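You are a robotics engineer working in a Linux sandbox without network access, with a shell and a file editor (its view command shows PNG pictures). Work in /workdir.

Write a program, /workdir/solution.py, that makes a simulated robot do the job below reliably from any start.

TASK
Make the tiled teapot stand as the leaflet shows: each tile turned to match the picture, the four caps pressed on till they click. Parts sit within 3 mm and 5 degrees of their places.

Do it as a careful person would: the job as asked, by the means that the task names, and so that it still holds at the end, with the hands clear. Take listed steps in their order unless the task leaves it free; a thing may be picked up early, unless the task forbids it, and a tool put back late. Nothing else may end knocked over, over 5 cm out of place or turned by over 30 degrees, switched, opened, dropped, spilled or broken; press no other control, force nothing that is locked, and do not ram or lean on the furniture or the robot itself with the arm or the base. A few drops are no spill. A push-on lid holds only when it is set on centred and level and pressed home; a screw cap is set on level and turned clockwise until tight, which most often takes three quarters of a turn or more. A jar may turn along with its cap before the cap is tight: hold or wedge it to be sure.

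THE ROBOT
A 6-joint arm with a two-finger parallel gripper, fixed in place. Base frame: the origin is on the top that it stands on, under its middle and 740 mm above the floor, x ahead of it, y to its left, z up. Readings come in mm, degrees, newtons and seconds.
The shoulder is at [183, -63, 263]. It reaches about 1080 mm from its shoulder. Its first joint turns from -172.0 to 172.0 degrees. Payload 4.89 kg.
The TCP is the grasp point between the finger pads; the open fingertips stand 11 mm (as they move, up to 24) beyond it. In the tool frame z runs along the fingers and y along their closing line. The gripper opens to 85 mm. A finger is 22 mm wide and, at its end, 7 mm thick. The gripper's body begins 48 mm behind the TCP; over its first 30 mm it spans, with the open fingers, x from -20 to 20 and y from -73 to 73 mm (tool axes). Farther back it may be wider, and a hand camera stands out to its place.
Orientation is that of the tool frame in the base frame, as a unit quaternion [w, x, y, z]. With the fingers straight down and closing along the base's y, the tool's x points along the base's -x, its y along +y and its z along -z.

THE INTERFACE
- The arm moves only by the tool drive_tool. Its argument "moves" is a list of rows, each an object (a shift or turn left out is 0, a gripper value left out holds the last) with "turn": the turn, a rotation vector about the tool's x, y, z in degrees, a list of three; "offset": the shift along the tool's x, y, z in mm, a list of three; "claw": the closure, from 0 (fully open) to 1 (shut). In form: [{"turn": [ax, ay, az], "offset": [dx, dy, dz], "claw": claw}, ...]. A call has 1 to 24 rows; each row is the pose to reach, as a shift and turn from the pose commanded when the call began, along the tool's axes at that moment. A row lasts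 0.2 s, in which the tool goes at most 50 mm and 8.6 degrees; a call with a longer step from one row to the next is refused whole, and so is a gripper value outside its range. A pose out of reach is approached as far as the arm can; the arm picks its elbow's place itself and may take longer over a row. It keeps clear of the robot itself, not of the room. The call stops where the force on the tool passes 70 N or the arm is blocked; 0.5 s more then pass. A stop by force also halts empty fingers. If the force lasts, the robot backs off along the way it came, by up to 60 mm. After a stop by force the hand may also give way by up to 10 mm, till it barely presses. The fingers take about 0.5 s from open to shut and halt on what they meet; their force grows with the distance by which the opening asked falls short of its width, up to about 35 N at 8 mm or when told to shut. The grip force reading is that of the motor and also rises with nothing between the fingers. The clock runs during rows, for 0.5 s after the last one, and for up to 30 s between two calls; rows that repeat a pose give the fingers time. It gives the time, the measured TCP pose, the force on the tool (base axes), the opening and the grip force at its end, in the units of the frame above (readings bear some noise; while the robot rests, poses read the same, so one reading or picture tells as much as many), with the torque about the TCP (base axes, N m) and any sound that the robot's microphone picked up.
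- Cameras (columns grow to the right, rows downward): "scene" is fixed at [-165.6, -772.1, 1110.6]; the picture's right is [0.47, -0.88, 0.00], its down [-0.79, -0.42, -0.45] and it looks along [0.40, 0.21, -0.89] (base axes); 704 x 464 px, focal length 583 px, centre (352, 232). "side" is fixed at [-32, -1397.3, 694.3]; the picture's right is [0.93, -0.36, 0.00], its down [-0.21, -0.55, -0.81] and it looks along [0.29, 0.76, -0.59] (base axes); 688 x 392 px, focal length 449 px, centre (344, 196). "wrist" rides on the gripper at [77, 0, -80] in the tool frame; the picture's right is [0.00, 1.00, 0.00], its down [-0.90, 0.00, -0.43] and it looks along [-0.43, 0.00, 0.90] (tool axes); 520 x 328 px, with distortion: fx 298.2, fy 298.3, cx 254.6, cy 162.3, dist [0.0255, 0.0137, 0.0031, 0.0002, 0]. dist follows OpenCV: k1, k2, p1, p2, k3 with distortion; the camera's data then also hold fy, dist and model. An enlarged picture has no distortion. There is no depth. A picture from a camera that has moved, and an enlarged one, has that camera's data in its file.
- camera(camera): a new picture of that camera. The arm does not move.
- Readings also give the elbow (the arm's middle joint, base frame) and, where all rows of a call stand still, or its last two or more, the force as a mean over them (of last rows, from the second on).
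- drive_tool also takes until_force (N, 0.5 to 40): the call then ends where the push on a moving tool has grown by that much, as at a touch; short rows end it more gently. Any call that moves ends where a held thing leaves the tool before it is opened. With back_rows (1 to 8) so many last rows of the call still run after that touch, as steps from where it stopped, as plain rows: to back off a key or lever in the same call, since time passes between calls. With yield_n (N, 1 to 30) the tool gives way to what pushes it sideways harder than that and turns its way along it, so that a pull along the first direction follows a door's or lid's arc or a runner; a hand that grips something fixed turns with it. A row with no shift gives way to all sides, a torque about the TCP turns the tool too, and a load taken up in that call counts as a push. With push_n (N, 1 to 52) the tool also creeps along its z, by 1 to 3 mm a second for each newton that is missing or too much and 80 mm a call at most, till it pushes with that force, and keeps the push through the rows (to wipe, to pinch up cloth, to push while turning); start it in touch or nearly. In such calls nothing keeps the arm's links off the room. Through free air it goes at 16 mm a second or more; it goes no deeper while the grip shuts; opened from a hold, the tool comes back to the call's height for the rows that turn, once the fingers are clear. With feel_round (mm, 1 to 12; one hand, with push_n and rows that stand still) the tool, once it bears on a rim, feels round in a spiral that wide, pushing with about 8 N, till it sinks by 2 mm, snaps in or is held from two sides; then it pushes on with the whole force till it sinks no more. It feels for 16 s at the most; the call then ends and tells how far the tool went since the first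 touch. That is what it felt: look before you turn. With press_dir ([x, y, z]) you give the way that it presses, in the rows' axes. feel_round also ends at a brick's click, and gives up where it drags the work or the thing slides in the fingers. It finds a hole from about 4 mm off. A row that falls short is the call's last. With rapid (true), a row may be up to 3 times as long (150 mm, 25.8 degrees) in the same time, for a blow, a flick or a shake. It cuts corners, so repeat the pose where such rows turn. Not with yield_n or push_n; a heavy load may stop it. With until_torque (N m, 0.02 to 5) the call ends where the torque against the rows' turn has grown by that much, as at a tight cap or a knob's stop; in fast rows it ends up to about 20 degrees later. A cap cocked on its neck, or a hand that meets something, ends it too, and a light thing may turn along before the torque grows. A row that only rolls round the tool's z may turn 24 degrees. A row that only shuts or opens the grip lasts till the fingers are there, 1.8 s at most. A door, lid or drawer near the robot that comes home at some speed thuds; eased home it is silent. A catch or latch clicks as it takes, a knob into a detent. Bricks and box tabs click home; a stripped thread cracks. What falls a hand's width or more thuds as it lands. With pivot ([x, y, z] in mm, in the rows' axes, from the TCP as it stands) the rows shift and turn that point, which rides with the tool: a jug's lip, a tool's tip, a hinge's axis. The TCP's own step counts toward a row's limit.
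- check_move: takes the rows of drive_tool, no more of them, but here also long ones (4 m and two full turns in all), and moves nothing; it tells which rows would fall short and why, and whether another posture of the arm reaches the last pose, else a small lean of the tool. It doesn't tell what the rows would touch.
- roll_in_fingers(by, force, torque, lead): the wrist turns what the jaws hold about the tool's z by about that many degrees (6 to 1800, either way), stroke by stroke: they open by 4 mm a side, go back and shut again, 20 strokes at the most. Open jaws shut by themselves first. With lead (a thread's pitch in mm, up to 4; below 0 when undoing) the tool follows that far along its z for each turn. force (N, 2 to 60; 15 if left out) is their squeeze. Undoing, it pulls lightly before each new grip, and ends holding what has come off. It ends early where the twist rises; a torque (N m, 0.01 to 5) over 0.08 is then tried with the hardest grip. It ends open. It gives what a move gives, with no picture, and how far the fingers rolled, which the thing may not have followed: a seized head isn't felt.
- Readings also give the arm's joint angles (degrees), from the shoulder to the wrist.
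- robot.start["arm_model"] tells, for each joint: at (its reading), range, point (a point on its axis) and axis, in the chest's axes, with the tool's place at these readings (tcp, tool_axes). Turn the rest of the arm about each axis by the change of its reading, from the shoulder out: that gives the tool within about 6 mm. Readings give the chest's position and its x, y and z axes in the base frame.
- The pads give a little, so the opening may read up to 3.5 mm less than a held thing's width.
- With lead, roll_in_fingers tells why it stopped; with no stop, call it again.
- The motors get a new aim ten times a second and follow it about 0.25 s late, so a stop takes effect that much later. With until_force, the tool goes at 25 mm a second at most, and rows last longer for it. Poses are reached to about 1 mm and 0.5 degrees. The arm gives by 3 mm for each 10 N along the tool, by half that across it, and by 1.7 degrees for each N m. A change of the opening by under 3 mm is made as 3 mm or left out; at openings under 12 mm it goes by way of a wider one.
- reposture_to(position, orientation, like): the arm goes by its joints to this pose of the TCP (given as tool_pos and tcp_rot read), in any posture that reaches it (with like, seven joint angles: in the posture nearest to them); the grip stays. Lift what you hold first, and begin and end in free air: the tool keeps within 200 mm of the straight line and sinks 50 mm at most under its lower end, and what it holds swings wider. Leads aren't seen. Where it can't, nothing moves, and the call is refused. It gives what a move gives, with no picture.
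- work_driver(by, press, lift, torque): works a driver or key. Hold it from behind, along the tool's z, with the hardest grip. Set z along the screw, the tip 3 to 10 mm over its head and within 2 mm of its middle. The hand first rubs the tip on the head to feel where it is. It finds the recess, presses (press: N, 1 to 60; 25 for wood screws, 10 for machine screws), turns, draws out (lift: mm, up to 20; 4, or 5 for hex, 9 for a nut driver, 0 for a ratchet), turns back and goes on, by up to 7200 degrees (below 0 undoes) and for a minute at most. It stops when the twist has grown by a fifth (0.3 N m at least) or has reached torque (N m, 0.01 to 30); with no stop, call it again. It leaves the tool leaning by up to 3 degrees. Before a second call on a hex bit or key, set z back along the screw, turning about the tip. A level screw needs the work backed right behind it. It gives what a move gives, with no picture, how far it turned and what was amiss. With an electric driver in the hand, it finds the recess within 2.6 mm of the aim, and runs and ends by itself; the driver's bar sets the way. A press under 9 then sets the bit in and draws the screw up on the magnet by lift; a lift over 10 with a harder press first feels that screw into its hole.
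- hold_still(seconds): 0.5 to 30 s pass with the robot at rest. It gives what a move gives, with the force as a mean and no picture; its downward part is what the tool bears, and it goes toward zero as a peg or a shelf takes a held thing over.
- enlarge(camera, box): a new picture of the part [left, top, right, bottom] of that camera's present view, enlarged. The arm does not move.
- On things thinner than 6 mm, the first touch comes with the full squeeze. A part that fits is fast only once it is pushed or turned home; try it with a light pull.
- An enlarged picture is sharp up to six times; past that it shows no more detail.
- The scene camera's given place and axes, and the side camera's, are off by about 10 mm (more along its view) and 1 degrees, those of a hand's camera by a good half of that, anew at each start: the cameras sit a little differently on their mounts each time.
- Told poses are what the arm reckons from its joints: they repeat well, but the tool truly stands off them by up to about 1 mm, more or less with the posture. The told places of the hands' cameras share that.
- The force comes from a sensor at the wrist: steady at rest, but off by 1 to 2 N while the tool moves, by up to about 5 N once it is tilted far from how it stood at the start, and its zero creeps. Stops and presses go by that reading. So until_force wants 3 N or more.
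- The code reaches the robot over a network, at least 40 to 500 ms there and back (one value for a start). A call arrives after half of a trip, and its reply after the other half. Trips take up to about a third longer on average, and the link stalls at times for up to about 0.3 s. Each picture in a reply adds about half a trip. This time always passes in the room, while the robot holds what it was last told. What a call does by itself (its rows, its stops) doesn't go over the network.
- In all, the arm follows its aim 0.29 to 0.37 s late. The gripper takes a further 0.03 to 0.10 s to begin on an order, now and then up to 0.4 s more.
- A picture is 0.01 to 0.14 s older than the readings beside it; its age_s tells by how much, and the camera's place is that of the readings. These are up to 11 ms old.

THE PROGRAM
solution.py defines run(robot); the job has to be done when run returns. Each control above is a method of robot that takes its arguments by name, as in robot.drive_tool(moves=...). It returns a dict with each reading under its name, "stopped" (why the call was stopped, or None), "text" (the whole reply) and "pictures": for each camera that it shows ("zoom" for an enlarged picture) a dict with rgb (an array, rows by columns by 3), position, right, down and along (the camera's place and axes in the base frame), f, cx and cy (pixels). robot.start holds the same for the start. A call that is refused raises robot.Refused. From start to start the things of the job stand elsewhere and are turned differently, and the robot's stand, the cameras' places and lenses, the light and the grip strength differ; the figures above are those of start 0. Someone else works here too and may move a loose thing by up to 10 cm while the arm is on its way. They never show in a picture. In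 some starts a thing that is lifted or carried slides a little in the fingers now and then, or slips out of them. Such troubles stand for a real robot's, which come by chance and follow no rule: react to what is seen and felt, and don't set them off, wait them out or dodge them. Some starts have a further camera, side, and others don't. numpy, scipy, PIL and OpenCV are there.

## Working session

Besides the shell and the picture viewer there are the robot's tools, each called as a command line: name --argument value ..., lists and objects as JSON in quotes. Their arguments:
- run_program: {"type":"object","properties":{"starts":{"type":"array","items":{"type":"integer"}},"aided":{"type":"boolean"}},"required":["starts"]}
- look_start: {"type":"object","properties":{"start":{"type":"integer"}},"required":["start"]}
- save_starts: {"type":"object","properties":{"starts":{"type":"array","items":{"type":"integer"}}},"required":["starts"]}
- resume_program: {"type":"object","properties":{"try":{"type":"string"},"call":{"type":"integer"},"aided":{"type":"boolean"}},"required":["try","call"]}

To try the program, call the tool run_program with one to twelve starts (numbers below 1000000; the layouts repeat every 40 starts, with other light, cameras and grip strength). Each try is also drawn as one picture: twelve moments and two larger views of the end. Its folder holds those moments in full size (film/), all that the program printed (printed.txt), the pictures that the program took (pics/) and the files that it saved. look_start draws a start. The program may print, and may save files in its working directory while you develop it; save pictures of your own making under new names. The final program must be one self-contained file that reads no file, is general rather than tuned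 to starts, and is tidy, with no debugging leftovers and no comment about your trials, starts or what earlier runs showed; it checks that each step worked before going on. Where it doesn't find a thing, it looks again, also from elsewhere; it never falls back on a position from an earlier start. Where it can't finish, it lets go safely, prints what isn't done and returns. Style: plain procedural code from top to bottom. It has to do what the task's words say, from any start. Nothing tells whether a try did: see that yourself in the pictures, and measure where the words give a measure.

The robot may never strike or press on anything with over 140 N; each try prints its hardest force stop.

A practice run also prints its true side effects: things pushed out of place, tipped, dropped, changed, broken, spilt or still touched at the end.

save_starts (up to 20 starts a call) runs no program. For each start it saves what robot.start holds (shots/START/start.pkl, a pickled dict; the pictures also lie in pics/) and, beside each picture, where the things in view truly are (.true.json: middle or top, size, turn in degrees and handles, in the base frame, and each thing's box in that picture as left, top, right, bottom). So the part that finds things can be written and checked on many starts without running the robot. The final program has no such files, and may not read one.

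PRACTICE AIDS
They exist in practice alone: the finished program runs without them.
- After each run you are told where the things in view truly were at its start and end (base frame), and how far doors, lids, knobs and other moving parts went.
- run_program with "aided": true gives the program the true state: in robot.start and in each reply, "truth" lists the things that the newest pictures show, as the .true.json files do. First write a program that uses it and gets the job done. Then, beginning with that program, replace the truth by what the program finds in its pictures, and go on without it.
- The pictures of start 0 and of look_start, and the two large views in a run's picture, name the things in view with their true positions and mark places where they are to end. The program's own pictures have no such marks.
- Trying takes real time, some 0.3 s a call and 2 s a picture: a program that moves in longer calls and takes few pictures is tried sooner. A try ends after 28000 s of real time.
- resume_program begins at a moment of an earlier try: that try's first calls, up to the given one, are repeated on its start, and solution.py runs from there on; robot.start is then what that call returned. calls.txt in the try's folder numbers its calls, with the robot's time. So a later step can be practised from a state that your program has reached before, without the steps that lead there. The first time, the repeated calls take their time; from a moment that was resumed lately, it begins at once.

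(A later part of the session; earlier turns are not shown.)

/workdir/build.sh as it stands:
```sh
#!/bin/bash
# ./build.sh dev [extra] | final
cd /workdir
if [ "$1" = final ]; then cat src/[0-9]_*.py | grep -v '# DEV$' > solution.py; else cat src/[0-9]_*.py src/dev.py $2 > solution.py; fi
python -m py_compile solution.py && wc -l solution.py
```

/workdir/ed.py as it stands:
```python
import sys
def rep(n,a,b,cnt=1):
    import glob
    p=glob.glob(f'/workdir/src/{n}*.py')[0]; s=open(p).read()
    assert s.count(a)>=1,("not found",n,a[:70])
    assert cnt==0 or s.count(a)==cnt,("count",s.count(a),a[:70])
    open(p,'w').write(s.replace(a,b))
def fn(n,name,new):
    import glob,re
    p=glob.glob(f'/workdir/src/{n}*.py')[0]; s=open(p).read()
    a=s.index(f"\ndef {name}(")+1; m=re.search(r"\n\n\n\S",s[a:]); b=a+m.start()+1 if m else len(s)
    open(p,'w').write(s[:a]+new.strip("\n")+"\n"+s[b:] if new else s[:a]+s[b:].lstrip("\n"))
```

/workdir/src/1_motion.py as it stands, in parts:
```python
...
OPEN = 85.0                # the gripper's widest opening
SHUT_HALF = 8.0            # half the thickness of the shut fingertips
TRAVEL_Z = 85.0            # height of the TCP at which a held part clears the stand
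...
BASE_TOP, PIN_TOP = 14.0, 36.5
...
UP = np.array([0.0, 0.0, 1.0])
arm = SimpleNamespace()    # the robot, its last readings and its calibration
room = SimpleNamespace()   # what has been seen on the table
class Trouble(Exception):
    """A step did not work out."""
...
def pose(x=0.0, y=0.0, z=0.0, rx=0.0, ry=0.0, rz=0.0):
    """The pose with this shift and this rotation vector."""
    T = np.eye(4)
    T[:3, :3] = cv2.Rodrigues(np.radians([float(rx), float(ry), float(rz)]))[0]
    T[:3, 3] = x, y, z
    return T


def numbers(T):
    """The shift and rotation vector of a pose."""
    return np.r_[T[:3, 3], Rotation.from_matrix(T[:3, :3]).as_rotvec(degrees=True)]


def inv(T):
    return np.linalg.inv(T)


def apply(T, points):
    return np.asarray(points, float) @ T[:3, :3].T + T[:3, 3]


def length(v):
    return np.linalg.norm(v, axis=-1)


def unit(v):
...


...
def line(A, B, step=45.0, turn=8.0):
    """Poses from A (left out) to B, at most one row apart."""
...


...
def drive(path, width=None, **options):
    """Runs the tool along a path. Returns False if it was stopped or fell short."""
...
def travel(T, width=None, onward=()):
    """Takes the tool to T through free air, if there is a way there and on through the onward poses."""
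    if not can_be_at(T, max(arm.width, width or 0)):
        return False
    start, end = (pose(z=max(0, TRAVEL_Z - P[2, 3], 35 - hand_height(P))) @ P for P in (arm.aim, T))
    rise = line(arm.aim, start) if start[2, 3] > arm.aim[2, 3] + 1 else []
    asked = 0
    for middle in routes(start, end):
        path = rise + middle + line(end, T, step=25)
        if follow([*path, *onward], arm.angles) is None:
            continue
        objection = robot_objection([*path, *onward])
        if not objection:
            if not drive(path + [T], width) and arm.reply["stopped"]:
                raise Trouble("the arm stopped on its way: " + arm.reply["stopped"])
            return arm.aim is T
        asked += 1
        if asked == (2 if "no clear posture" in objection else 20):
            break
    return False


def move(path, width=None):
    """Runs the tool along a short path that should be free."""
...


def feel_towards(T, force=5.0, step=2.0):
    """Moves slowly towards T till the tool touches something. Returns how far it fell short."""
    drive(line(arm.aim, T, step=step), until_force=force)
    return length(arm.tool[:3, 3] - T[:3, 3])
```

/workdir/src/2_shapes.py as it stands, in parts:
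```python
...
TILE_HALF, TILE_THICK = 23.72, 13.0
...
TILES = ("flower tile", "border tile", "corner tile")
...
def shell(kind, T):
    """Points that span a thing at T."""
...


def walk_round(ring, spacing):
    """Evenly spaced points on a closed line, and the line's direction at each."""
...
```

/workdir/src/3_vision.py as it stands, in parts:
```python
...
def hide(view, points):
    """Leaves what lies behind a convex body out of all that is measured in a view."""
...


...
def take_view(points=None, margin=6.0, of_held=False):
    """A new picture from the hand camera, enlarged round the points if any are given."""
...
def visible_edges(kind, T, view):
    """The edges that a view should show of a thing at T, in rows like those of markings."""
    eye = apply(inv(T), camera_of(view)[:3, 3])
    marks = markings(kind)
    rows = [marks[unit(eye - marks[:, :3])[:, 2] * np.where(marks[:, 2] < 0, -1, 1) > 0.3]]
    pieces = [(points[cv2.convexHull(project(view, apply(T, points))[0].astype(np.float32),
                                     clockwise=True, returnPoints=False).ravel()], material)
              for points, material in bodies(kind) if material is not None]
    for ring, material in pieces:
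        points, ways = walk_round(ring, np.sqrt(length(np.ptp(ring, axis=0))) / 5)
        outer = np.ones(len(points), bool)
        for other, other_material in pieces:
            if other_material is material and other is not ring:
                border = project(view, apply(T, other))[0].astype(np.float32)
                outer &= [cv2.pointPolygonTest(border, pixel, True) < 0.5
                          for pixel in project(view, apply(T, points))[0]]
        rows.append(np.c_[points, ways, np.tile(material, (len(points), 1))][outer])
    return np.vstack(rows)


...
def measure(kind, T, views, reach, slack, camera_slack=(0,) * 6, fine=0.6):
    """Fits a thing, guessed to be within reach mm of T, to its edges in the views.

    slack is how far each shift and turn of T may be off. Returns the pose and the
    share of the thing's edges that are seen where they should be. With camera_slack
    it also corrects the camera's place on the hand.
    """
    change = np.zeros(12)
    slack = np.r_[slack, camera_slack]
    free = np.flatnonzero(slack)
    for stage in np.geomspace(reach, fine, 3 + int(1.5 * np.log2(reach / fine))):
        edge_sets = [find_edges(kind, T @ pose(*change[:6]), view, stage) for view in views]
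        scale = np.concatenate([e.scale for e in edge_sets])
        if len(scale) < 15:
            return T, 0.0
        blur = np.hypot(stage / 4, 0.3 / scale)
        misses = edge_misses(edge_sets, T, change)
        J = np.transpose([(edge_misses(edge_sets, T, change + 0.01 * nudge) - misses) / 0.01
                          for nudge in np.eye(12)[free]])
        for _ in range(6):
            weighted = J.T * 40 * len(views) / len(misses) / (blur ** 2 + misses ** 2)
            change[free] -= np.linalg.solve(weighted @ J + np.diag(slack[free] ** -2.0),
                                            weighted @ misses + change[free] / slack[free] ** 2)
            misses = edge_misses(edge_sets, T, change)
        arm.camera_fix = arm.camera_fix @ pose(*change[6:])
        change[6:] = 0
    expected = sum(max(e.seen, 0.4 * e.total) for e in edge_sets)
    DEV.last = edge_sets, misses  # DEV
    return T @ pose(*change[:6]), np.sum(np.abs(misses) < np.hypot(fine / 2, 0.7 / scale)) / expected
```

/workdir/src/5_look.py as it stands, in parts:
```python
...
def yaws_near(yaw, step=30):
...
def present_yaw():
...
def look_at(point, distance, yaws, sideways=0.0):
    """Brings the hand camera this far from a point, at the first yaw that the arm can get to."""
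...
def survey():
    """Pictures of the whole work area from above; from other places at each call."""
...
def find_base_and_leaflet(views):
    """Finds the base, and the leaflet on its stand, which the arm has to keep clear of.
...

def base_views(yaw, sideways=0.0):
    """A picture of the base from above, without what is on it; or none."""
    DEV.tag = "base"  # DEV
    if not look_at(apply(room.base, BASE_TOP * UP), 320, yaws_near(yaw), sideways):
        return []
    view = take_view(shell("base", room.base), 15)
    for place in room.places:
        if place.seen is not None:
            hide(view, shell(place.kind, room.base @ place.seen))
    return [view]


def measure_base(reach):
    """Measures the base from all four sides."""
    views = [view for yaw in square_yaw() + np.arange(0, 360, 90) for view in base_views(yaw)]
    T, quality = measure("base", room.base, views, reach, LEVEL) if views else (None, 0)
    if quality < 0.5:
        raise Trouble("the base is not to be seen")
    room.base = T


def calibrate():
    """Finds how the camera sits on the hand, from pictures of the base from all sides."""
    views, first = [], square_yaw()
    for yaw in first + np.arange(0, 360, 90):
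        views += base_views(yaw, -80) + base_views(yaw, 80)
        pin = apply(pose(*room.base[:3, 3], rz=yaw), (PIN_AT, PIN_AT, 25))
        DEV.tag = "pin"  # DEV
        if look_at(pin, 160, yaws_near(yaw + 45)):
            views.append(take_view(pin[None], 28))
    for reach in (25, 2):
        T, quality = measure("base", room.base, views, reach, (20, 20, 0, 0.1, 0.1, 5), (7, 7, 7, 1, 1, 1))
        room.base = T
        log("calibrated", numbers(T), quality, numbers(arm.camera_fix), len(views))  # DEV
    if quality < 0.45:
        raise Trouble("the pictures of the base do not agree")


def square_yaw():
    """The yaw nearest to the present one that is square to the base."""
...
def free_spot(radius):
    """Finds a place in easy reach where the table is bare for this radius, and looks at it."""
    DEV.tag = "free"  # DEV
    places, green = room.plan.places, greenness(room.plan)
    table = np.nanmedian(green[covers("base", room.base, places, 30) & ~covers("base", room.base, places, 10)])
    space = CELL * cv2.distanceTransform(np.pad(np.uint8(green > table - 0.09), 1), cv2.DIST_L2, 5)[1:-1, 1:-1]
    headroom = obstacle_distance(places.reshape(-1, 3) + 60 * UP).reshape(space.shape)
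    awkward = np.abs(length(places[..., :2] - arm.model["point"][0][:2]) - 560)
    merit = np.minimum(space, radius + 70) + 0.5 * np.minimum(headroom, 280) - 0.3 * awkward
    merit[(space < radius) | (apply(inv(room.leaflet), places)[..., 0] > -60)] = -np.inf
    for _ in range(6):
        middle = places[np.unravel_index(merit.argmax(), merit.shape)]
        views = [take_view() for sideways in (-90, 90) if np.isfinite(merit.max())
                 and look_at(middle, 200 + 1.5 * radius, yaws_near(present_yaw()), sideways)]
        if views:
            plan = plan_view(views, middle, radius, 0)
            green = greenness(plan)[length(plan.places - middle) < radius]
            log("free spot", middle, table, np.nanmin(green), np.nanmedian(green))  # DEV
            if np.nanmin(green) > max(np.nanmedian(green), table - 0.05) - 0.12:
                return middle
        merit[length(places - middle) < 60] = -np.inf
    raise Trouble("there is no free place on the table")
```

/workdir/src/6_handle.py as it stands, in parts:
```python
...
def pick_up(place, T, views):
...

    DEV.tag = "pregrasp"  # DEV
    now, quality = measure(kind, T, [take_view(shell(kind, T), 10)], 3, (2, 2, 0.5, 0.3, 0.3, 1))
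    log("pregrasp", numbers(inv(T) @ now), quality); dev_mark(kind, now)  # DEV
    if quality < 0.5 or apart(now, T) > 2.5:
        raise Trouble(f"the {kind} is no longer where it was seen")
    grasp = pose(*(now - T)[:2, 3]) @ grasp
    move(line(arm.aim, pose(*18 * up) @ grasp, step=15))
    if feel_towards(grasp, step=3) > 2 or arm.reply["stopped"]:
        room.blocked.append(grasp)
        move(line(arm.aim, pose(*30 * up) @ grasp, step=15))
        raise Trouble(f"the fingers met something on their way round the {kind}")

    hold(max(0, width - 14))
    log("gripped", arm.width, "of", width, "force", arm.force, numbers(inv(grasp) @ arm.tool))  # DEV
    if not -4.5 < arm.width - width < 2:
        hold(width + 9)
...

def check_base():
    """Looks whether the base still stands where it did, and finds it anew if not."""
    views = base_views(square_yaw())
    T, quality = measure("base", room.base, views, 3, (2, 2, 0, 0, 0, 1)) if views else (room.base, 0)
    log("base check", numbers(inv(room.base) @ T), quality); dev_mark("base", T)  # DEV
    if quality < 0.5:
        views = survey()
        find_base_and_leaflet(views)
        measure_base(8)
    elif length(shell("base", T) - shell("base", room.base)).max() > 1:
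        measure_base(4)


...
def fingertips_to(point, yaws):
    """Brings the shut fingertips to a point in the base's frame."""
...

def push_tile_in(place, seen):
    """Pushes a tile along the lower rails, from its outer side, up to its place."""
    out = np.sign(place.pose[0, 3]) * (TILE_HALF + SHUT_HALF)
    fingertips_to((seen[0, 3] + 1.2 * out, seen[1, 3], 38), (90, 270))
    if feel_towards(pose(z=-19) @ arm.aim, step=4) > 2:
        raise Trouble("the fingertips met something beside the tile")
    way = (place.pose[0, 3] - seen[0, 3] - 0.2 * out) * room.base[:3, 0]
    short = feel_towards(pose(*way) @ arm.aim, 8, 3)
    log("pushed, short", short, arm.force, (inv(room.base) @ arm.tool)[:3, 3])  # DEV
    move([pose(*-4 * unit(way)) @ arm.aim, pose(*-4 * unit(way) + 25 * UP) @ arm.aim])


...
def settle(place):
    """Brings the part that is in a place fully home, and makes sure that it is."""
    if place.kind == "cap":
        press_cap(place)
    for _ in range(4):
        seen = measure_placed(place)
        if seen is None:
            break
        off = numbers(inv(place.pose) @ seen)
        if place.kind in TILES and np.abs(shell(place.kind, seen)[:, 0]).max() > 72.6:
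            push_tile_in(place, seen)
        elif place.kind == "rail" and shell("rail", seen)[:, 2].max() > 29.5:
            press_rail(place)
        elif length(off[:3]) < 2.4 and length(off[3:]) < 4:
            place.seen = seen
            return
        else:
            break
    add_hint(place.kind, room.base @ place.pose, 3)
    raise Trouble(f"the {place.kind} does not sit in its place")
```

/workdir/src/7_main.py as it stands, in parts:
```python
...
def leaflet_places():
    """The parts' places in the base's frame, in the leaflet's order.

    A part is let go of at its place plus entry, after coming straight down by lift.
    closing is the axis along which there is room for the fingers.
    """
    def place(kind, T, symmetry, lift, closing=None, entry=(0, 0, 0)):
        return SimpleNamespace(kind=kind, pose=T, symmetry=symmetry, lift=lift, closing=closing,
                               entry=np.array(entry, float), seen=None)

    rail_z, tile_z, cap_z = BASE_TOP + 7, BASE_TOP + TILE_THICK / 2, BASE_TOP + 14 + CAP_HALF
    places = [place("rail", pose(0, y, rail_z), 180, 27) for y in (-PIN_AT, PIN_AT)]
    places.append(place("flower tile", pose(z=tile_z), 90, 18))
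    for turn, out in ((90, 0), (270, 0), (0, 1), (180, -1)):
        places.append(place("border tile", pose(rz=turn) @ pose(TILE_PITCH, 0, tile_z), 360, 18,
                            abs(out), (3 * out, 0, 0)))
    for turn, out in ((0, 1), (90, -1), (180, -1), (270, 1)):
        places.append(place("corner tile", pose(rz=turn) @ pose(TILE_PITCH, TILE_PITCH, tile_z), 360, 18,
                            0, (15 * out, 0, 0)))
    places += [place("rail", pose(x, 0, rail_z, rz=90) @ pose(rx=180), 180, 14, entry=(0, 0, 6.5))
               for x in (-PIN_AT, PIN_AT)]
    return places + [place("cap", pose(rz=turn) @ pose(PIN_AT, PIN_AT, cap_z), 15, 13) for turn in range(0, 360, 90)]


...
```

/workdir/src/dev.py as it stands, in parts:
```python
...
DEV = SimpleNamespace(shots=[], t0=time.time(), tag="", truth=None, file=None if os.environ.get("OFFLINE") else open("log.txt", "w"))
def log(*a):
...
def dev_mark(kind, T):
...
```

View /workdir/tmp/a.png

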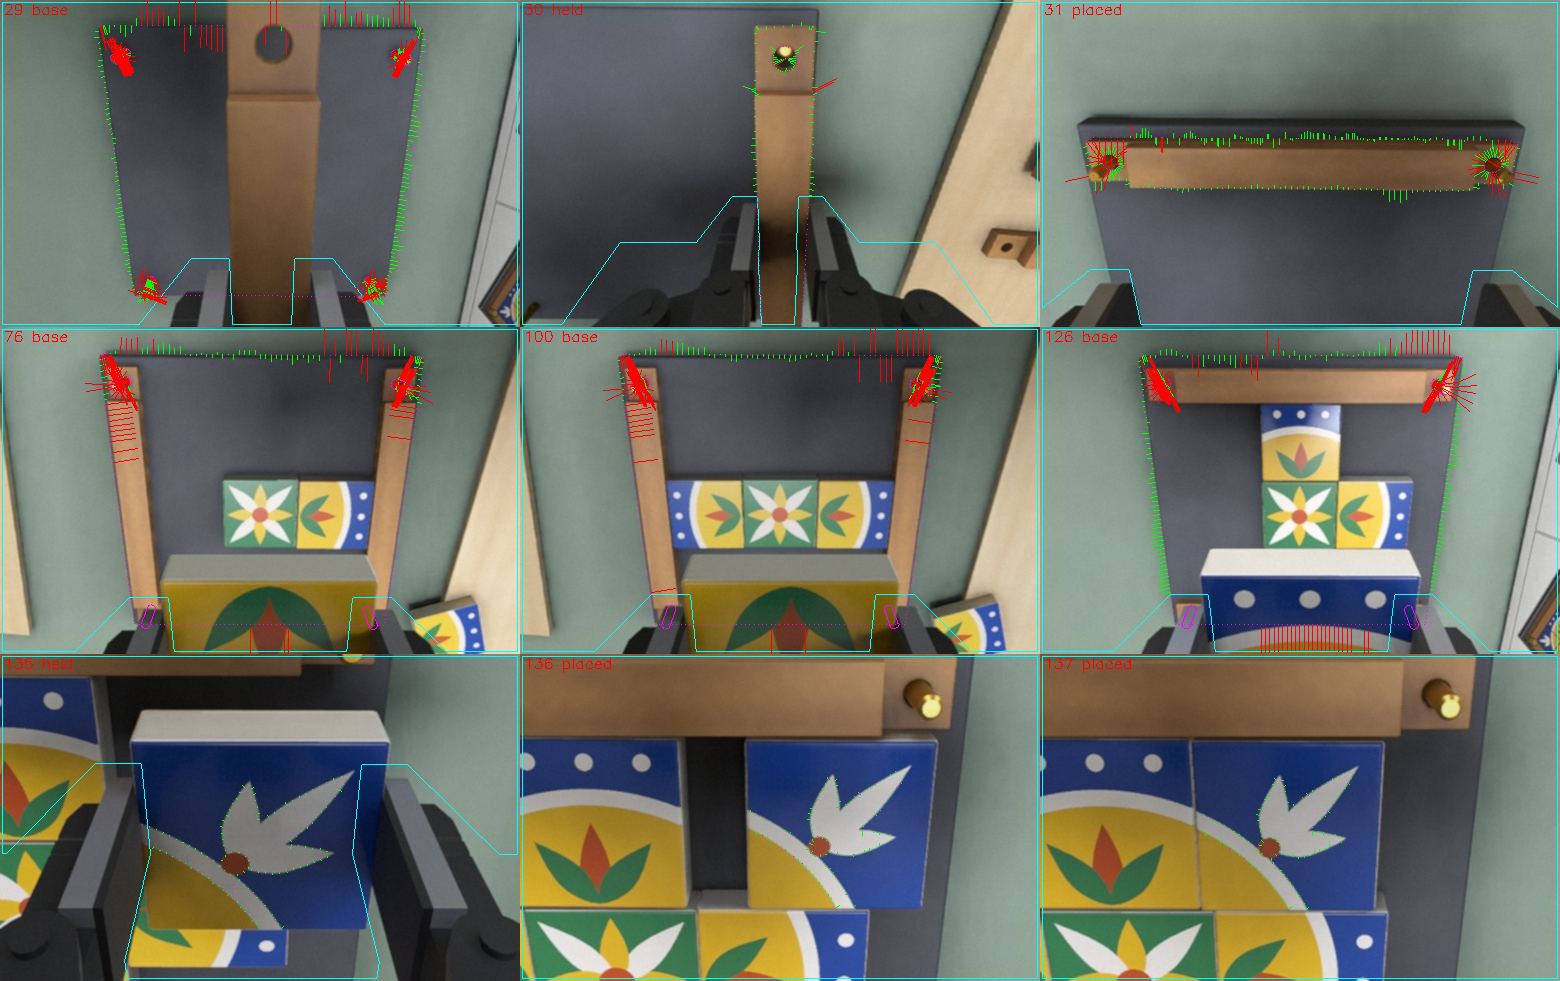

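```bash
cd /workdir && grep -rh "as much as" runs/*/printed.txt runs/*/log.txt | cut -c1-400 | head -3; sed -n 225,250p runs/011*/calls.txt | tr '\n' ';'; ls runs/011*/film | head -20
```

```text
go [ 341. -581.   20.] err [ 0.3  0.4 17.7] [ 0.   -0.    0.11] stopped in row 2: the force on the tool changed by as much as was asked; the commanded pose now lies on the row's line, as far along as the tool got [0.1, 0.4, 1.7] 0.0 t 51.7 2.2
stopped in row 2: the force on the tool changed by as much as was asked; the commanded pose now lies on the row's line, as far along as the tool got
go [ 150. -581.   10.] err [-0.5  0.3 14. ] [-0.11  0.23 -0.11] stopped in row 18: the force on the tool changed by as much as was asked; the commanded pose now lies on the row's line, as far along as the tool got [-0.2, 0.3, 1.1] 0.0 t 59.6 3.4
225 374.5 s drive_tool;226 376.4 s drive_tool;227 378.2 s drive_tool;228 380.0 s drive_tool;229 383.5 s drive_tool;230 384.9 s drive_tool;231 386.6 s drive_tool;232 387.1 s check_move;233 388.9 s drive_tool;234 389.3 s enlarge;235 389.9 s check_move;236 393.3 s drive_tool;237 393.7 s enlarge;238 394.5 s enlarge;239 395.1 s check_move;240 397.1 s drive_tool;241 397.4 s enlarge;242 398.3 s check_move;243 398.7 s check_move;244 399.1 s check_move;245 403.7 s drive_tool;246 404.2 s enlarge;247 405.9 s drive_tool;248 408.4 s drive_tool;249 409.9 s drive_tool;250 410.3 s check_move;00_0s.png
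01_41s.png
02_69s.png
03_114s.png
04_161s.png
05_235s.png
06_296s.png
07_412s.png
08_517s.png
09_712s.png
10_833s.png
11_941s.png
```

```bash
cd /workdir && python - <<'E'
from ed import *
fn(1,'feel_towards','''
def feel_towards(T, force=5.0, step=2.0):
    """Moves slowly towards T till the tool touches something. Returns how far it fell short."""
    way = unit((T - arm.aim)[:3, 3])
    if drive(line(arm.aim, T, step=step), until_force=force):
        return 0.0
    short = way @ (T - arm.tool)[:3, 3]
    arm.aim = pose(*-short * way) @ T
    return short
''')
rep(1,'''            return arm.aim is T
''','''            if arm.aim is T and length((arm.tool - T)[:3, 3]) > 1.8:
                log("resync", numbers(inv(T) @ arm.tool))  # DEV
                arm.aim = arm.tool
                drive(line(arm.aim, T) + [T])
            return arm.aim is T
''')
rep(3,'''        points, ways = walk_round(ring, np.sqrt(length(np.ptp(ring, axis=0))) / 5)
''','''        points, ways = walk_round(ring, max(np.sqrt(length(np.ptp(ring, axis=0))) / 5, 2.5 * length(eye) / view.focal))
''')
rep(3,"0.4 * e.total","0.25 * e.total")
fn(5,'base_views','''
def base_views(yaw, distance, aim=(0, 0), sideways=0.0):
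    """A picture of the base without what is on it, or none. aim is taken from the camera's side."""
    DEV.tag = "base"  # DEV
    point = apply(pose(*room.base[:3, 3], rz=yaw), (*aim, BASE_TOP))
    if not look_at(point, distance, yaws_near(yaw), sideways):
        return []
    view = take_view(shell("base", room.base), 15)
    for place in room.places:
        if place.seen is not None:
            hide(view, shell(place.kind, room.base @ place.seen))
    return [view]


def corner_views(yaw):
    """A picture of a corner of the base, from low enough for a held part to fall harmlessly."""
    return base_views(yaw, 175, (50, 70))
''')
rep(5,"for view in base_views(yaw)]","for view in corner_views(yaw)]")
rep(5,"base_views(yaw, -80) + base_views(yaw, 80)","base_views(yaw, 320, sideways=-80) + base_views(yaw, 320, sideways=80)")
rep(5,'''        views = [take_view() for sideways in (-90, 90) if np.isfinite(merit.max())
                 and look_at(middle, 200 + 1.5 * radius, yaws_near(present_yaw()), sideways)]
''','''        aims = apply(pose(*middle, rz=present_yaw()), [(0.4 * radius, 60, 0), (-0.4 * radius, -60, 0)])
        views = [take_view() for aim in aims if merit.max() > -np.inf and look_at(aim, 190, yaws_near(present_yaw()))]
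''')
fn(6,'check_base','''
def check_base():
    """Looks whether the base still stands where it did, and finds it anew if not."""
    views = corner_views(square_yaw())
    T, quality = measure("base", room.base, views, 3, (2, 2, 0, 0, 0, 1)) if views else (room.base, 0)
    log("base check", numbers(inv(room.base) @ T)[[0, 1, 5]], quality); dev_mark("base", T)  # DEV
    if quality < 0.5:
        find_base_and_leaflet(survey())
        measure_base(8)
    elif length(shell("base", T) - shell("base", room.base)).max() > 1.2:
        measure_base(4)
''')
rep(6,'''    if feel_towards(grasp, step=3) > 2 or arm.reply["stopped"]:''','''    if feel_towards(grasp, step=3) > 1:''')
fn(6,'push_tile_in','''
def sticks_out(seen):
    """Whether a tile is in the way of an upper rail."""
    return np.abs(shell(TILES[0], seen)[:, 0]).max() > 72.7


def push_tile_in(place, seen):
    """Pushes a tile along the lower rails, from its outer side, up to its place."""
    out = np.sign(place.pose[0, 3])
    start = seen[0, 3] + out * (TILE_HALF + FINGER_HALF + 3)
    fingertips_to((start, seen[1, 3], 38), (0, 180))
    if feel_towards(pose(z=-19) @ arm.aim, step=4) > 2:
        raise Trouble("the fingertips met something beside the tile")
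    way = (out * (72.1 + FINGER_HALF) - start) * room.base[:3, 0]
    short = feel_towards(pose(*way) @ arm.aim, 8, 3)
    log("pushed, short", short, arm.force, (inv(room.base) @ arm.tool)[:3, 3])  # DEV
    move([pose(*-4 * unit(way)) @ arm.aim, pose(*-4 * unit(way) + 25 * UP) @ arm.aim])
''')
rep(1,"SHUT_HALF = 8.0            # half the thickness of the shut fingertips","FINGER_HALF = 11.0         # half a finger's width")
rep(6,'''place.kind in TILES and np.abs(shell(place.kind, seen)[:, 0]).max() > 72.6''','''place.kind in TILES and sticks_out(seen)''')
rep(6,"        elif length(off[:3]) < 2.4 and length(off[3:]) < 4:","        elif length(off[:3]) < (5 if place.kind == \"corner tile\" else 2.4) and length(off[3:]) < 4:")
rep(7,"(15 * out, 0, 0)","(18 * out, 0, 0)")
E
./build.sh dev
```

```text
1410 solution.py
```

run_program --starts '[16,2]' --aided true

```text
start 16: the program ran to its end; ended at 1430 s after 890 calls; force stops 0; side effects: none; picture: runs/012_start16/film.png
truly, at the start (base frame, mm): slate base middle [330.0, -537.0, 18.0], turned -86.0 degrees; flower tile middle [346.0, -330.0, 16.0], turned -75.0 degrees; border tile middle [220.0, -174.0, 16.0], turned -2.0 degrees; corner tile middle [375.0, -242.0, 16.0], turned -95.0 degrees; border tile middle [309.0, -135.0, 16.0], turned 87.0 degrees; corner tile middle [220.0, -260.0, 16.0], turned 2.0 degrees; border tile middle [420.0, -384.0, 16.0], turned -157.0 degrees; corner tile middle [310.0, -260.0, 16.0], turned 88.0 degrees; border tile middle [433.0, -178.0, 16.0], turned 94.0 degrees; corner tile middle [220.0, -346.0, 16.0], turned -178.0 degrees; frame rail middle [263.0, -837.0, 16.0], turned -91.0 degrees; frame rail middle [315.0, -838.0, 16.0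], turned -91.0 degrees; frame rail middle [372.0, -839.0, 16.0], turned -91.0 degrees; frame rail middle [424.0, -840.0, 16.0], turned -91.0 degrees; corner cap middle [124.0, -767.0, 6.0], turned -161.0 degrees; corner cap middle [228.0, -837.0, 15.0], turned -68.0 degrees
truly, at the end (base frame, mm): slate base middle [330.0, -537.0, 18.0], turned -86.0 degrees; flower tile middle [330.0, -537.0, 21.0], turned -86.0 degrees; border tile middle [334.0, -586.0, 21.0], turned 5.0 degrees; corner tile middle [382.0, -581.0, 21.0], turned 95.0 degrees; border tile middle [327.0, -489.0, 21.0], turned -176.0 degrees; corner tile middle [286.0, -589.0, 21.0], turned 5.0 degrees; border tile middle [283.0, -541.0, 21.0], turned -86.0 degrees; corner tile middle [375.0, -485.0, 21.0], turned -176.0 degrees; border tile middle [379.0, -533.0, 21.0], turned 94.0 degrees; corner tile middle [279.0, -493.0, 21.0], turned -86.0 degrees; frame rail middle [324.0, -455.0, 21.0], turned -176.0 degrees; frame rail middle [337.0, -619.0, 21.0], turned 4.0 degrees; frame rail middle [412.0, -531.0, 21.0], turned -86.0 degrees; frame rail middle [248.0, -543.0, 21.0], turned -86.0 degrees; corner cap middle [242.0, -461.0, 35.0], turned 115.0 degrees; corner cap middle [255.0, -625.0, 35.0], turned -95.0 degrees
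Trying again: the rail is no longer where it was seen.

start 2: the program ran to its end; ended at 1451 s after 1147 calls; force stops 0; side effects: none; picture: runs/012_start2/film.png
truly, at the start (base frame, mm): slate base middle [344.0, -537.0, 18.0], turned -92.0 degrees; flower tile middle [351.0, -330.0, 16.0], turned 88.0 degrees; border tile middle [220.0, -174.0, 16.0], turned -2.0 degrees; corner tile middle [444.0, -245.0, 16.0], turned -69.0 degrees; border tile middle [301.0, -153.0, 16.0], turned -142.0 degrees; corner tile middle [223.0, -282.0, 16.0], turned -179.0 degrees; border tile middle [426.0, -393.0, 15.0], turned -82.0 degrees; corner tile middle [310.0, -260.0, 16.0], turned 88.0 degrees; border tile middle [443.0, -167.0, 16.0], turned 74.0 degrees; corner tile middle [220.0, -346.0, 16.0], turned -178.0 degrees; frame rail middle [270.0, -830.0, 16.0], turned -87.0 degrees; frame rail middle [333.0, -900.0, 16.0], turned 103.0 degrees; frame rail middle [379.0, -824.0, 16.0], turned -87.0 degrees; frame rail middle [431.0, -822.0, 16.0], turned -87.0 degrees; corner cap middle [116.0, -771.0, 6.0], turned 168.0 degrees; corner cap middle [120.0, -820.0, 6.0], turned 111.0 degrees
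truly, at the end (base frame, mm): 
Trying again: the fingers missed the rail.
Trying again: the rail does not go into its place.
Trying again: the cap does not go into its place.
```

```bash
cd /workdir; grep -v "check:\|lies\|held\|plan cost\|examine\|lined" runs/012_start16/log.txt | sed -n '/corner tile \[48. 48/,$p' | cut -c1-170 | grep -v "pregrasp\|gripped\| -> " | head -90
```

```text
[ 555| 95] ===== corner tile [48. 48.]
[ 579|101] base check [-0.22  0.25  0.13] 0.91
[ 599|102] lowered: high 0.37 off [ 0.33 -0.73  0.37 -0.06 -0.    0.1 ] F [ 0.1 -0.2  0.7] [0.02, -0.01, 0.0]
[ 604|103] placed corner tile [18.25  0.34  0.15] [ 0.06 -0.13  0.11] q 1.0
[ 620|103] pushed, short 0.0 [ 0.3 -0.2  0.5] [83.94 48.83 43.51]
[ 624|104] placed corner tile [0.91 0.79 0.25] [0.08 0.09 0.05] q 1.0
[ 624|104] ===== corner tile [-48.  48.]
[ 646|110] base check [ 0.42 -0.43  0.03] 0.96
[ 662|111] lowered: high 0.22 off [ 0.29 -0.15  0.22 -0.07  0.04 -0.04] F [ 0.1 -0.1  0.6] [-0.02, 0.01, 0.01]
[ 667|112] placed corner tile [-18.32   0.34   0.  ] [ 0.03  0.06 -0.07] q 1.0
[ 677|112] pushed, short 0.0 [-0.7 -0.2  0.7] [-82.38  48.2   43.3 ]
[ 681|113] placed corner tile [1.13 0.08 0.12] [-0.05 -0.03  0.16] q 1.0
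[ 681|113] ===== corner tile [-48. -48.]
[ 705|119] base check [-0.02  0.58  0.17] 0.95
[ 720|120] lowered: high 12.19 off [-0.06 -0.13 12.19  0.18 -0.07 -0.08] F [-0.1  0.2 -0.5] [0.04, 0.02, -0.01]
[ 733|121] lowered: high 13.36 off [-0.14  0.34 13.36 -0.09 -0.06 -0.03] F [0.2 0.4 0.6] [-0.01, 0.04, -0.01]
[ 775|126] lowered: high 0.16 off [-0.08  0.13  0.16  0.14  0.05  0.11] F [0.2 0.  1.2] [0.03, 0.01, 0.0]
[ 781|127] placed corner tile [-18.53  -0.37   0.12] [-0.11 -0.02  0.22] q 1.0
[ 791|127] pushed, short 0.0 [-0.5  0.   0.1] [-82.1  -48.46  42.6 ]
[ 794|128] placed corner tile [ 1.09 -0.7   0.14] [-0.06 -0.09  0.1 ] q 1.0
[ 794|128] ===== corner tile [ 48. -48.]
[ 819|134] base check [-0.02  0.55  0.11] 0.94
[ 839|135] lowered: high -0.11 off [-0.31  0.1  -0.11  0.02  0.01  0.09] F [-0.1 -0.3  0.8] [0.04, -0.01, -0.01]
[ 845|136] placed corner tile [18.44 -0.35  0.17] [0.07 0.15 0.06] q 1.0
[ 861|136] pushed, short 0.0 [0.7 0.1 0.1] [ 83.61 -47.93  42.8 ]
[ 865|137] placed corner tile [0.72 0.06 0.21] [0.08 0.07 0.22] q 1.0
[ 865|137] ===== rail [-82.   0.]
[ 890|143] base check [-0.11  1.07  0.03] 0.84
[ 901|144] lowered: high 8.72 off [ 0.5   0.21 -8.72 -0.25 -0.03 -0.05] F [ 0.3  0.4 -0.2] [-0.02, 0.02, 0.02]
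[ 921|145] lowered: high 0.28 off [ 0.72  0.22 -0.28 -0.15  0.27 -0.03] F [ 0.2  0.1 -0.3] [0.01, 0.0, -0.01]
[ 929|146] placed rail [0.05 0.01 0.85] [ 1.25  0.13 -0.11] q 0.69
[ 929|146] ===== rail [82.  0.]
[ 953|152] base check [ 0.14  0.47 -0.12] 0.86
[ 965|153] lowered: high 8.15 off [ 0.38 -0.01 -8.15  0.01  0.1  -0.03] F [ 0.4 -0.5 -0.3] [0.11, 0.08, 0.01]
[ 973|154] lowered: high 8.77 off [ 0.31  0.39 -8.77  0.03  0.21 -0.02] F [0.3 0.  0.2] [0.12, 0.03, -0.01]
[1009|159] lowered: high -0.23 off [ 0.15  0.19  0.23 -0.1   0.11  0.05] F [ 0.3 -0.7  0.1] [0.12, 0.0, -0.02]
[1017|160] placed rail [ 0.62 -0.24  0.54] [-0.77  0.17  0.08] q 0.82
[1017|160] ===== cap [82. 82.]
[1043|166] base check [0.28 0.64 0.35] 0.84
[1074|171] lowered: high 8.89 off [0.41 0.71 8.89 0.3  0.02 0.06] F [ 1.3 -0.8  0.9] [0.1, 0.07, -0.01]
[1084|172] lowered: high 8.88 off [0.36 0.52 8.88 0.03 0.03 0.18] F [ 1.5 -0.5  0.6] [0.08, 0.04, 0.0]
[1117|177] lowered: high 9.49 off [ 0.19  0.11  9.49 -0.01 -0.03  0.11] F [ 0.7 -0.7  1.2] [0.11, 0.08, -0.01]
[1127|178] lowered: high 3.37 off [ 0.28  0.12  3.37 -0.06  0.26 -0.21] F [ 0.6 -0.7  1.7] [0.08, 0.06, -0.02]
[1135|178] cap top 42.08 [ 0.3 -0.7  0.8]
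[1138|178]    !! heard: snap
[1138|178] pressed 20 40.88 [-2.1  4.4 18.5]
[1140|178] pressed 35 40.78 [-4.5  8.5 33.7]
[1143|178] pressed 52 40.78 [-6.6 13.4 51.3]
[1144|178] after [ 0.13 -0.25 20.8   0.16  0.17 -0.  ]
[1154|178] resync [ 0.28 -1.17 20.44 -0.36 -0.04 -0.3 ]
[1155|179] placed cap [0.52 0.06 1.11] [ 0.95 -0.25 -0.  ] q 0.8
[1155|179] ===== cap [-82.  82.]
[1180|185] base check [ 0.13 -0.63  0.11] 0.79
[1201|186] lowered: high 9.39 off [ 0.34  0.34  9.39 -0.04  0.16 -0.32] F [ 0.8 -1.   0.9] [0.12, 0.09, 0.0]
[1209|187] lowered: high 8.35 off [-0.53  0.48  8.35 -0.23  0.13 -0.2 ] F [ 1.3 -1.  -0.3] [0.08, 0.07, -0.01]
[1251|192] lowered: high 9.35 off [ 0.12 -0.24  9.36 -0.18 -0.29 -0.56] F [ 0.6 -0.4  1.4] [0.06, 0.07, -0.01]
[1264|193] lowered: high 3.14 off [ 0.02  0.1   3.14  0.15  0.1  -0.15] F [ 0.4 -1.   1.2] [0.12, 0.04, 0.0]
[1273|193] cap top 42.38 [ 0.8 -0.5  1.6]
[1276|193] pressed 20 41.78 [ 0.4  3.9 19.5]
[1278|193]    !! heard: snap
[1278|193] pressed 35 40.68 [-0.7  9.7 35.9]
[1281|193] pressed 52 40.68 [-1.5 13.4 52.1]
[1282|193] after [-0.49 -0.55 18.1   0.04  0.11  0.  ]
[1290|193] resync [ 0.27  0.11 18.44 -0.04 -0.11 -0.2 ]
[1292|194] placed cap [-0.44 -0.05  0.28] [ 0.61 -0.57 -0.  ] q 0.74
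[1292|194] ===== cap [-82. -82.]
[1317|200] base check [-0.48  0.13  0.21] 0.79
[1326|201] lowered: high 7.77 off [-0.26 -0.63  7.77  0.4   0.13 -0.24] F [ 0.1 -0.7 -0.3] [0.08, 0.09, -0.01]
[1335|202] lowered: high 2.36 off [-0.38 -0.09  2.36  0.35 -0.13 -0.12] F [ 0.  -0.8  1.3] [0.06, 0.09, 0.0]
[1343|202] cap top 41.88 [0.4 0.  1.9]
[1346|202] pressed 20 41.48 [-0.1  2.9 20.6]
[1348|202]    !! heard: snap
[1348|202] pressed 35 40.78 [-2.5  9.2 35. ]
[1351|202] pressed 52 40.68 [-1.8 13.3 53.3]
[1352|202] after [-0.57  0.86 23.5  -0.22 -0.12  0.  ]
[1355|202] resync [-0.15  0.65 23.13 -0.05  0.1   0.06]
[1357|203] placed cap [ 0.12 -0.3  -0.93] [ 0.08 -0.34 -0.  ] q 0.66
[1357|203] ===== cap [ 82. -82.]
[1365|205] resync [-0.4  -1.15  1.41 -0.24  0.08  0.05]
[1383|208] resync [-0.84  1.41 -2.73  0.01 -0.32  0.02]
[1384|209] base check [-0.43 -0.27  0.17] 0.83
[1398|210] lowered: high 2.34 off [-0.41 -0.57  2.34 -0.28 -0.01  0.05] F [ 0.5 -0.7  1.6] [0.12, 0.07, -0.04]
[1406|210] cap top 42.18 [ 0.8 -0.3  1.7]
[1408|210]    !! heard: snap
[1408|210] pressed 20 40.58 [-2.1  6.1 20.9]
[1411|210] pressed 35 40.48 [-2.1  8.9 33.5]
[1414|210] pressed 52 40.38 [-4.3 15.1 52.6]
[1415|210] after [-0.63  0.46 23.9  -0.    0.    0.16]
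[1427|210] resync [-0.09 -0.3  23.03  0.04  0.11  0.13]
[1429|211] placed cap [ 0.12 -0.3  -0.24] [ 0.7  -0.31  0.  ] q 0.74
```

View /workdir/runs/012_start16/film.png

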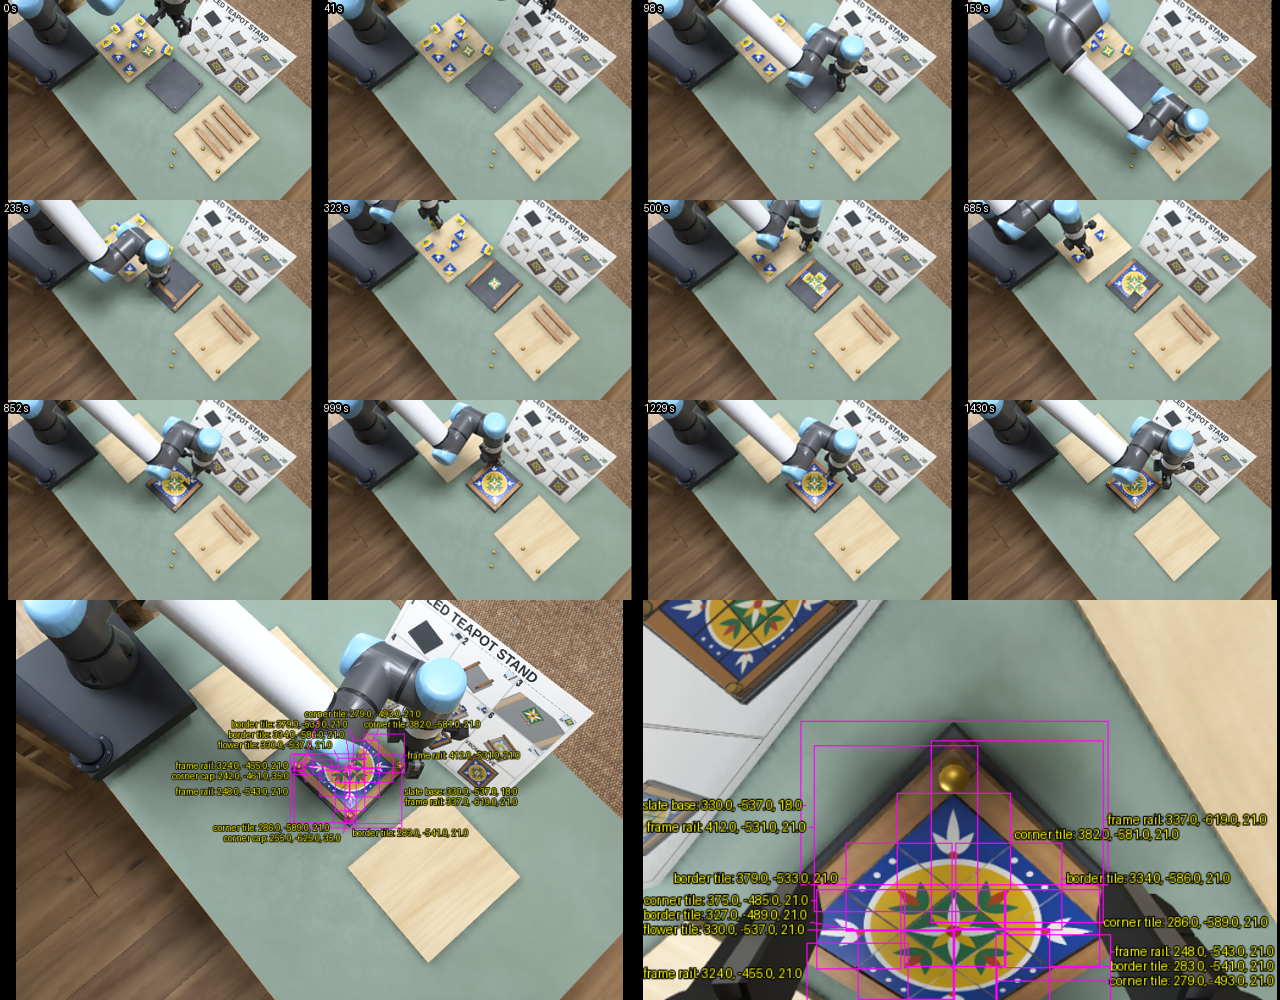

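```bash
cd /workdir && grep -v "check:" runs/012_start2/log.txt | grep -B7 -A1 "TROUBLE" | cut -c1-190 | head -40; grep "=====\|lowered" runs/012_start2/log.txt | cut -c1-42 | awk '/=====/{printf "\n%s ", $0; next}{printf "%s ", $(NF>5?4:4)$(5)}' | tr -d 'highoff'; echo; grep -B6 TROUBLE runs/012_start16/log.txt | cut -c1-190;  grep -c check: runs/012*/log.txt; grep calib runs/012*/log.txt | cut -c1-170
```

```text
[ 104| 25] ===== rail [  0. -82.]
[ 130| 26] examine rail [ 270.82 -830.53   14.  ] 1.0 [(0.96, 2), (0.72, 91), (0.62, 104)]
[ 132| 28]    lies [(0, 0.93, 243), (90, 0.69, 96), (180, 0.62, 68), (35, 0.6, 57), (36, 0.51, 6), (90, 0.46, -25)]
[ 132| 28]    -> [ 269.93 -829.64   16.35] yaw 92.76 tilt 0.29 q 0.93 | truth off [-0.1  0.4  0.3] yaw -87.0 tilt 0
[ 132| 28] plan cost 16.52 yaw 92.76 lean 0.0 stance [0. 0. 0.] True room 209.67
[ 137| 29] pregrasp [ 0.68 -0.5  -0.13  0.04  0.02 -0.01] 0.81
[ 141| 29] gripped 4.8 of 18.0 force [-0.3 -0.5  0.4] [ 0.64  0.    0.85  0.08  0.08 -0.24]
[ 142| 29] TROUBLE the fingers missed the rail
[ 142| 29] ===== rail [  0. -82.]
--
[ 818|159] lowered: high 10.57 off [ -0.22  -0.06 -10.57  -0.01  -0.06   0.01] F [ 0.2 -0.3  0.5] [0.0, 0.03, 0.01]
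[ 821|160] held [ 0.03 -0.64  0.09] [-0.35  0.11  0.98] at [-18.01  -0.08  25.88] q 0.76 w 18.1
[ 830|160] lined up 5 [-0.44 -0.03 -0.12 -0.07]
[ 832|160] lowered: high 9.05 off [-0.14 -0.31 -9.05  0.19 -0.21  0.26] F [-0.9  0.9  1.5] [-0.01, -0.06, -0.03]
[ 834|161] held [ 0.03 -0.01  0.12] [0.29 0.16 0.22] at [-17.72   0.08  26.1 ] q 0.85 w 18.1
[ 841|161] lined up 3 [ 0.05 -0.3   0.24 -0.33]
[ 842|161] lowered: high 8.63 off [-0.28  0.37 -8.63  0.22 -0.22  0.06] F [0.6 0.6 0.2] [0.05, 0.05, -0.01]
[ 844|161] TROUBLE the rail does not go into its place
[ 844|161] ===== rail [82.  0.]
--
[1242|223] lowered: high 9.23 off [-0.43  0.38  9.22  0.22 -0.03  0.06] F [-0.5 -0.5  1.3] [0.04, -0.13, 0.0]
[1245|224] held [-0.2   0.22  0.07] [ 0.26  0.16 -0.1 ] at [ 2.87 -0.12 24.12] q 1.0 w 15.5
[1248|224] lined up 1 [ 0.2  -0.3   0.24 -0.3 ]
[1250|224] lowered: high 8.44 off [0.02 0.95 8.43 0.17 0.31 0.1 ] F [0.6 0.6 0.1] [-0.04, -0.04, 0.03]
[1252|225] held [ 0.05 -0.08 -0.02] [ 0.19 -0.09  0.06] at [ 3.06 -0.21 24.19] q 1.0 w 15.5
[1260|225] lined up 4 [0.19 0.05 0.15 0.05]
[1262|225] lowered: high 9.22 off [-0.25  0.59  9.22  0.28  0.11 -0.09] F [ 0.7 -0.3  0.6] [0.0, 0.06, 0.01]
[1263|225] TROUBLE the cap does not go into its place
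[1263|225] ===== cap [-82. -82.]

[ 104| 25] ===== ral [  0. -82.] 
[ 142| 29] ===== ral [  0. -82.] lwered: 
[ 190| 37] ===== ral [ 0. 82.] lwered: 
[ 240| 51] ===== lwer tle [0. 0.] lwered: 
[ 270| 59] ===== brder tle [ 0. 48.] lwered: 
[ 352| 74] ===== brder tle [ -0. -48.] lwered: 
[ 390| 82] ===== brder tle [48.  0.] lwered: 
[ 430| 90] ===== brder tle [-48.   0.] lwered: 
[ 471| 99] ===== crner tle [48. 48.] 0.14 
[ 517|108] ===== crner tle [-48.  48.] 0.26 
[ 569|117] ===== crner tle [-48. -48.] 0.12 
[ 622|126] ===== crner tle [ 48. -48.] -0.3 
[ 685|136] ===== ral [-82.   0.] 8.26 -0.2 
[ 739|145] ===== ral [82.  0.] 8.99 8.89 8.7 10.57 9.05 8.63 
[ 844|161] ===== ral [82.  0.] 9.07 9.75 1.78 
[ 970|178] ===== cap [82. 82.] 9.61 9.56 8.55 9.89 2.44 
[1071|194] ===== cap [-82.  82.] 9.52 9.93 10.38 3.87 
[1161|209] ===== cap [-82. -82.] 9.24 9.47 7.92 9.23 8.44 9.22 
[1263|225] ===== cap [-82. -82.] 9.8 8.57 9.97 3.26 
[1367|242] ===== cap [ 82. -82.] 9.09 2.49 
[ 188| 32] ===== rail [ 0. 82.]
[ 200| 33] examine rail [ 263.69 -836.4    14.  ] 1.0 [(0.98, 3)]
[ 203| 35]    lies [(0, 0.99, 275), (35, 0.69, 109), (180, 0.64, 81), (90, 0.64, 73), (35, 0.45, -26), (90, 0.42, -46)]
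[ 203| 35]    -> [ 263.34 -837.1    16.15] yaw 89.05 tilt 0.03 q 0.99 | truth off [ 0.3 -0.1  0.1] yaw -91.0 tilt 0
[ 203| 35] plan cost 6.04 yaw 89.05 lean 0.0 stance [0. 0. 0.] True room 208.83
[ 208| 36] pregrasp [ 0.  0.  0.  0. -0. -0.] 0.0
[ 208| 36] TROUBLE the rail is no longer where it was seen
runs/012_start16/log.txt:6
runs/012_start2/log.txt:34
runs/012_start16/log.txt:[ 120| 24] calibrated [ 329.73 -536.54    0.     -0.06    0.08    4.37] 0.7 [-2.13  0.1   1.3  -0.04  0.16 -0.18] 12
runs/012_start16/log.txt:[ 120| 24] calibrated [ 329.74 -536.54   -0.     -0.07    0.1     4.37] 0.7 [-2.13  0.07  1.3  -0.04  0.16 -0.18] 12
runs/012_start2/log.txt:[ 104| 25] calibrated [ 343.63 -536.78    0.     -0.04   -0.1    -1.87] 0.76 [-5.38 -1.15  4.55 -0.13  0.19 -0.11] 12
runs/012_start2/log.txt:[ 104| 25] calibrated [ 343.63 -536.78   -0.     -0.05   -0.12   -1.87] 0.76 [-5.37 -1.16  4.56 -0.13  0.18 -0.11] 12
```

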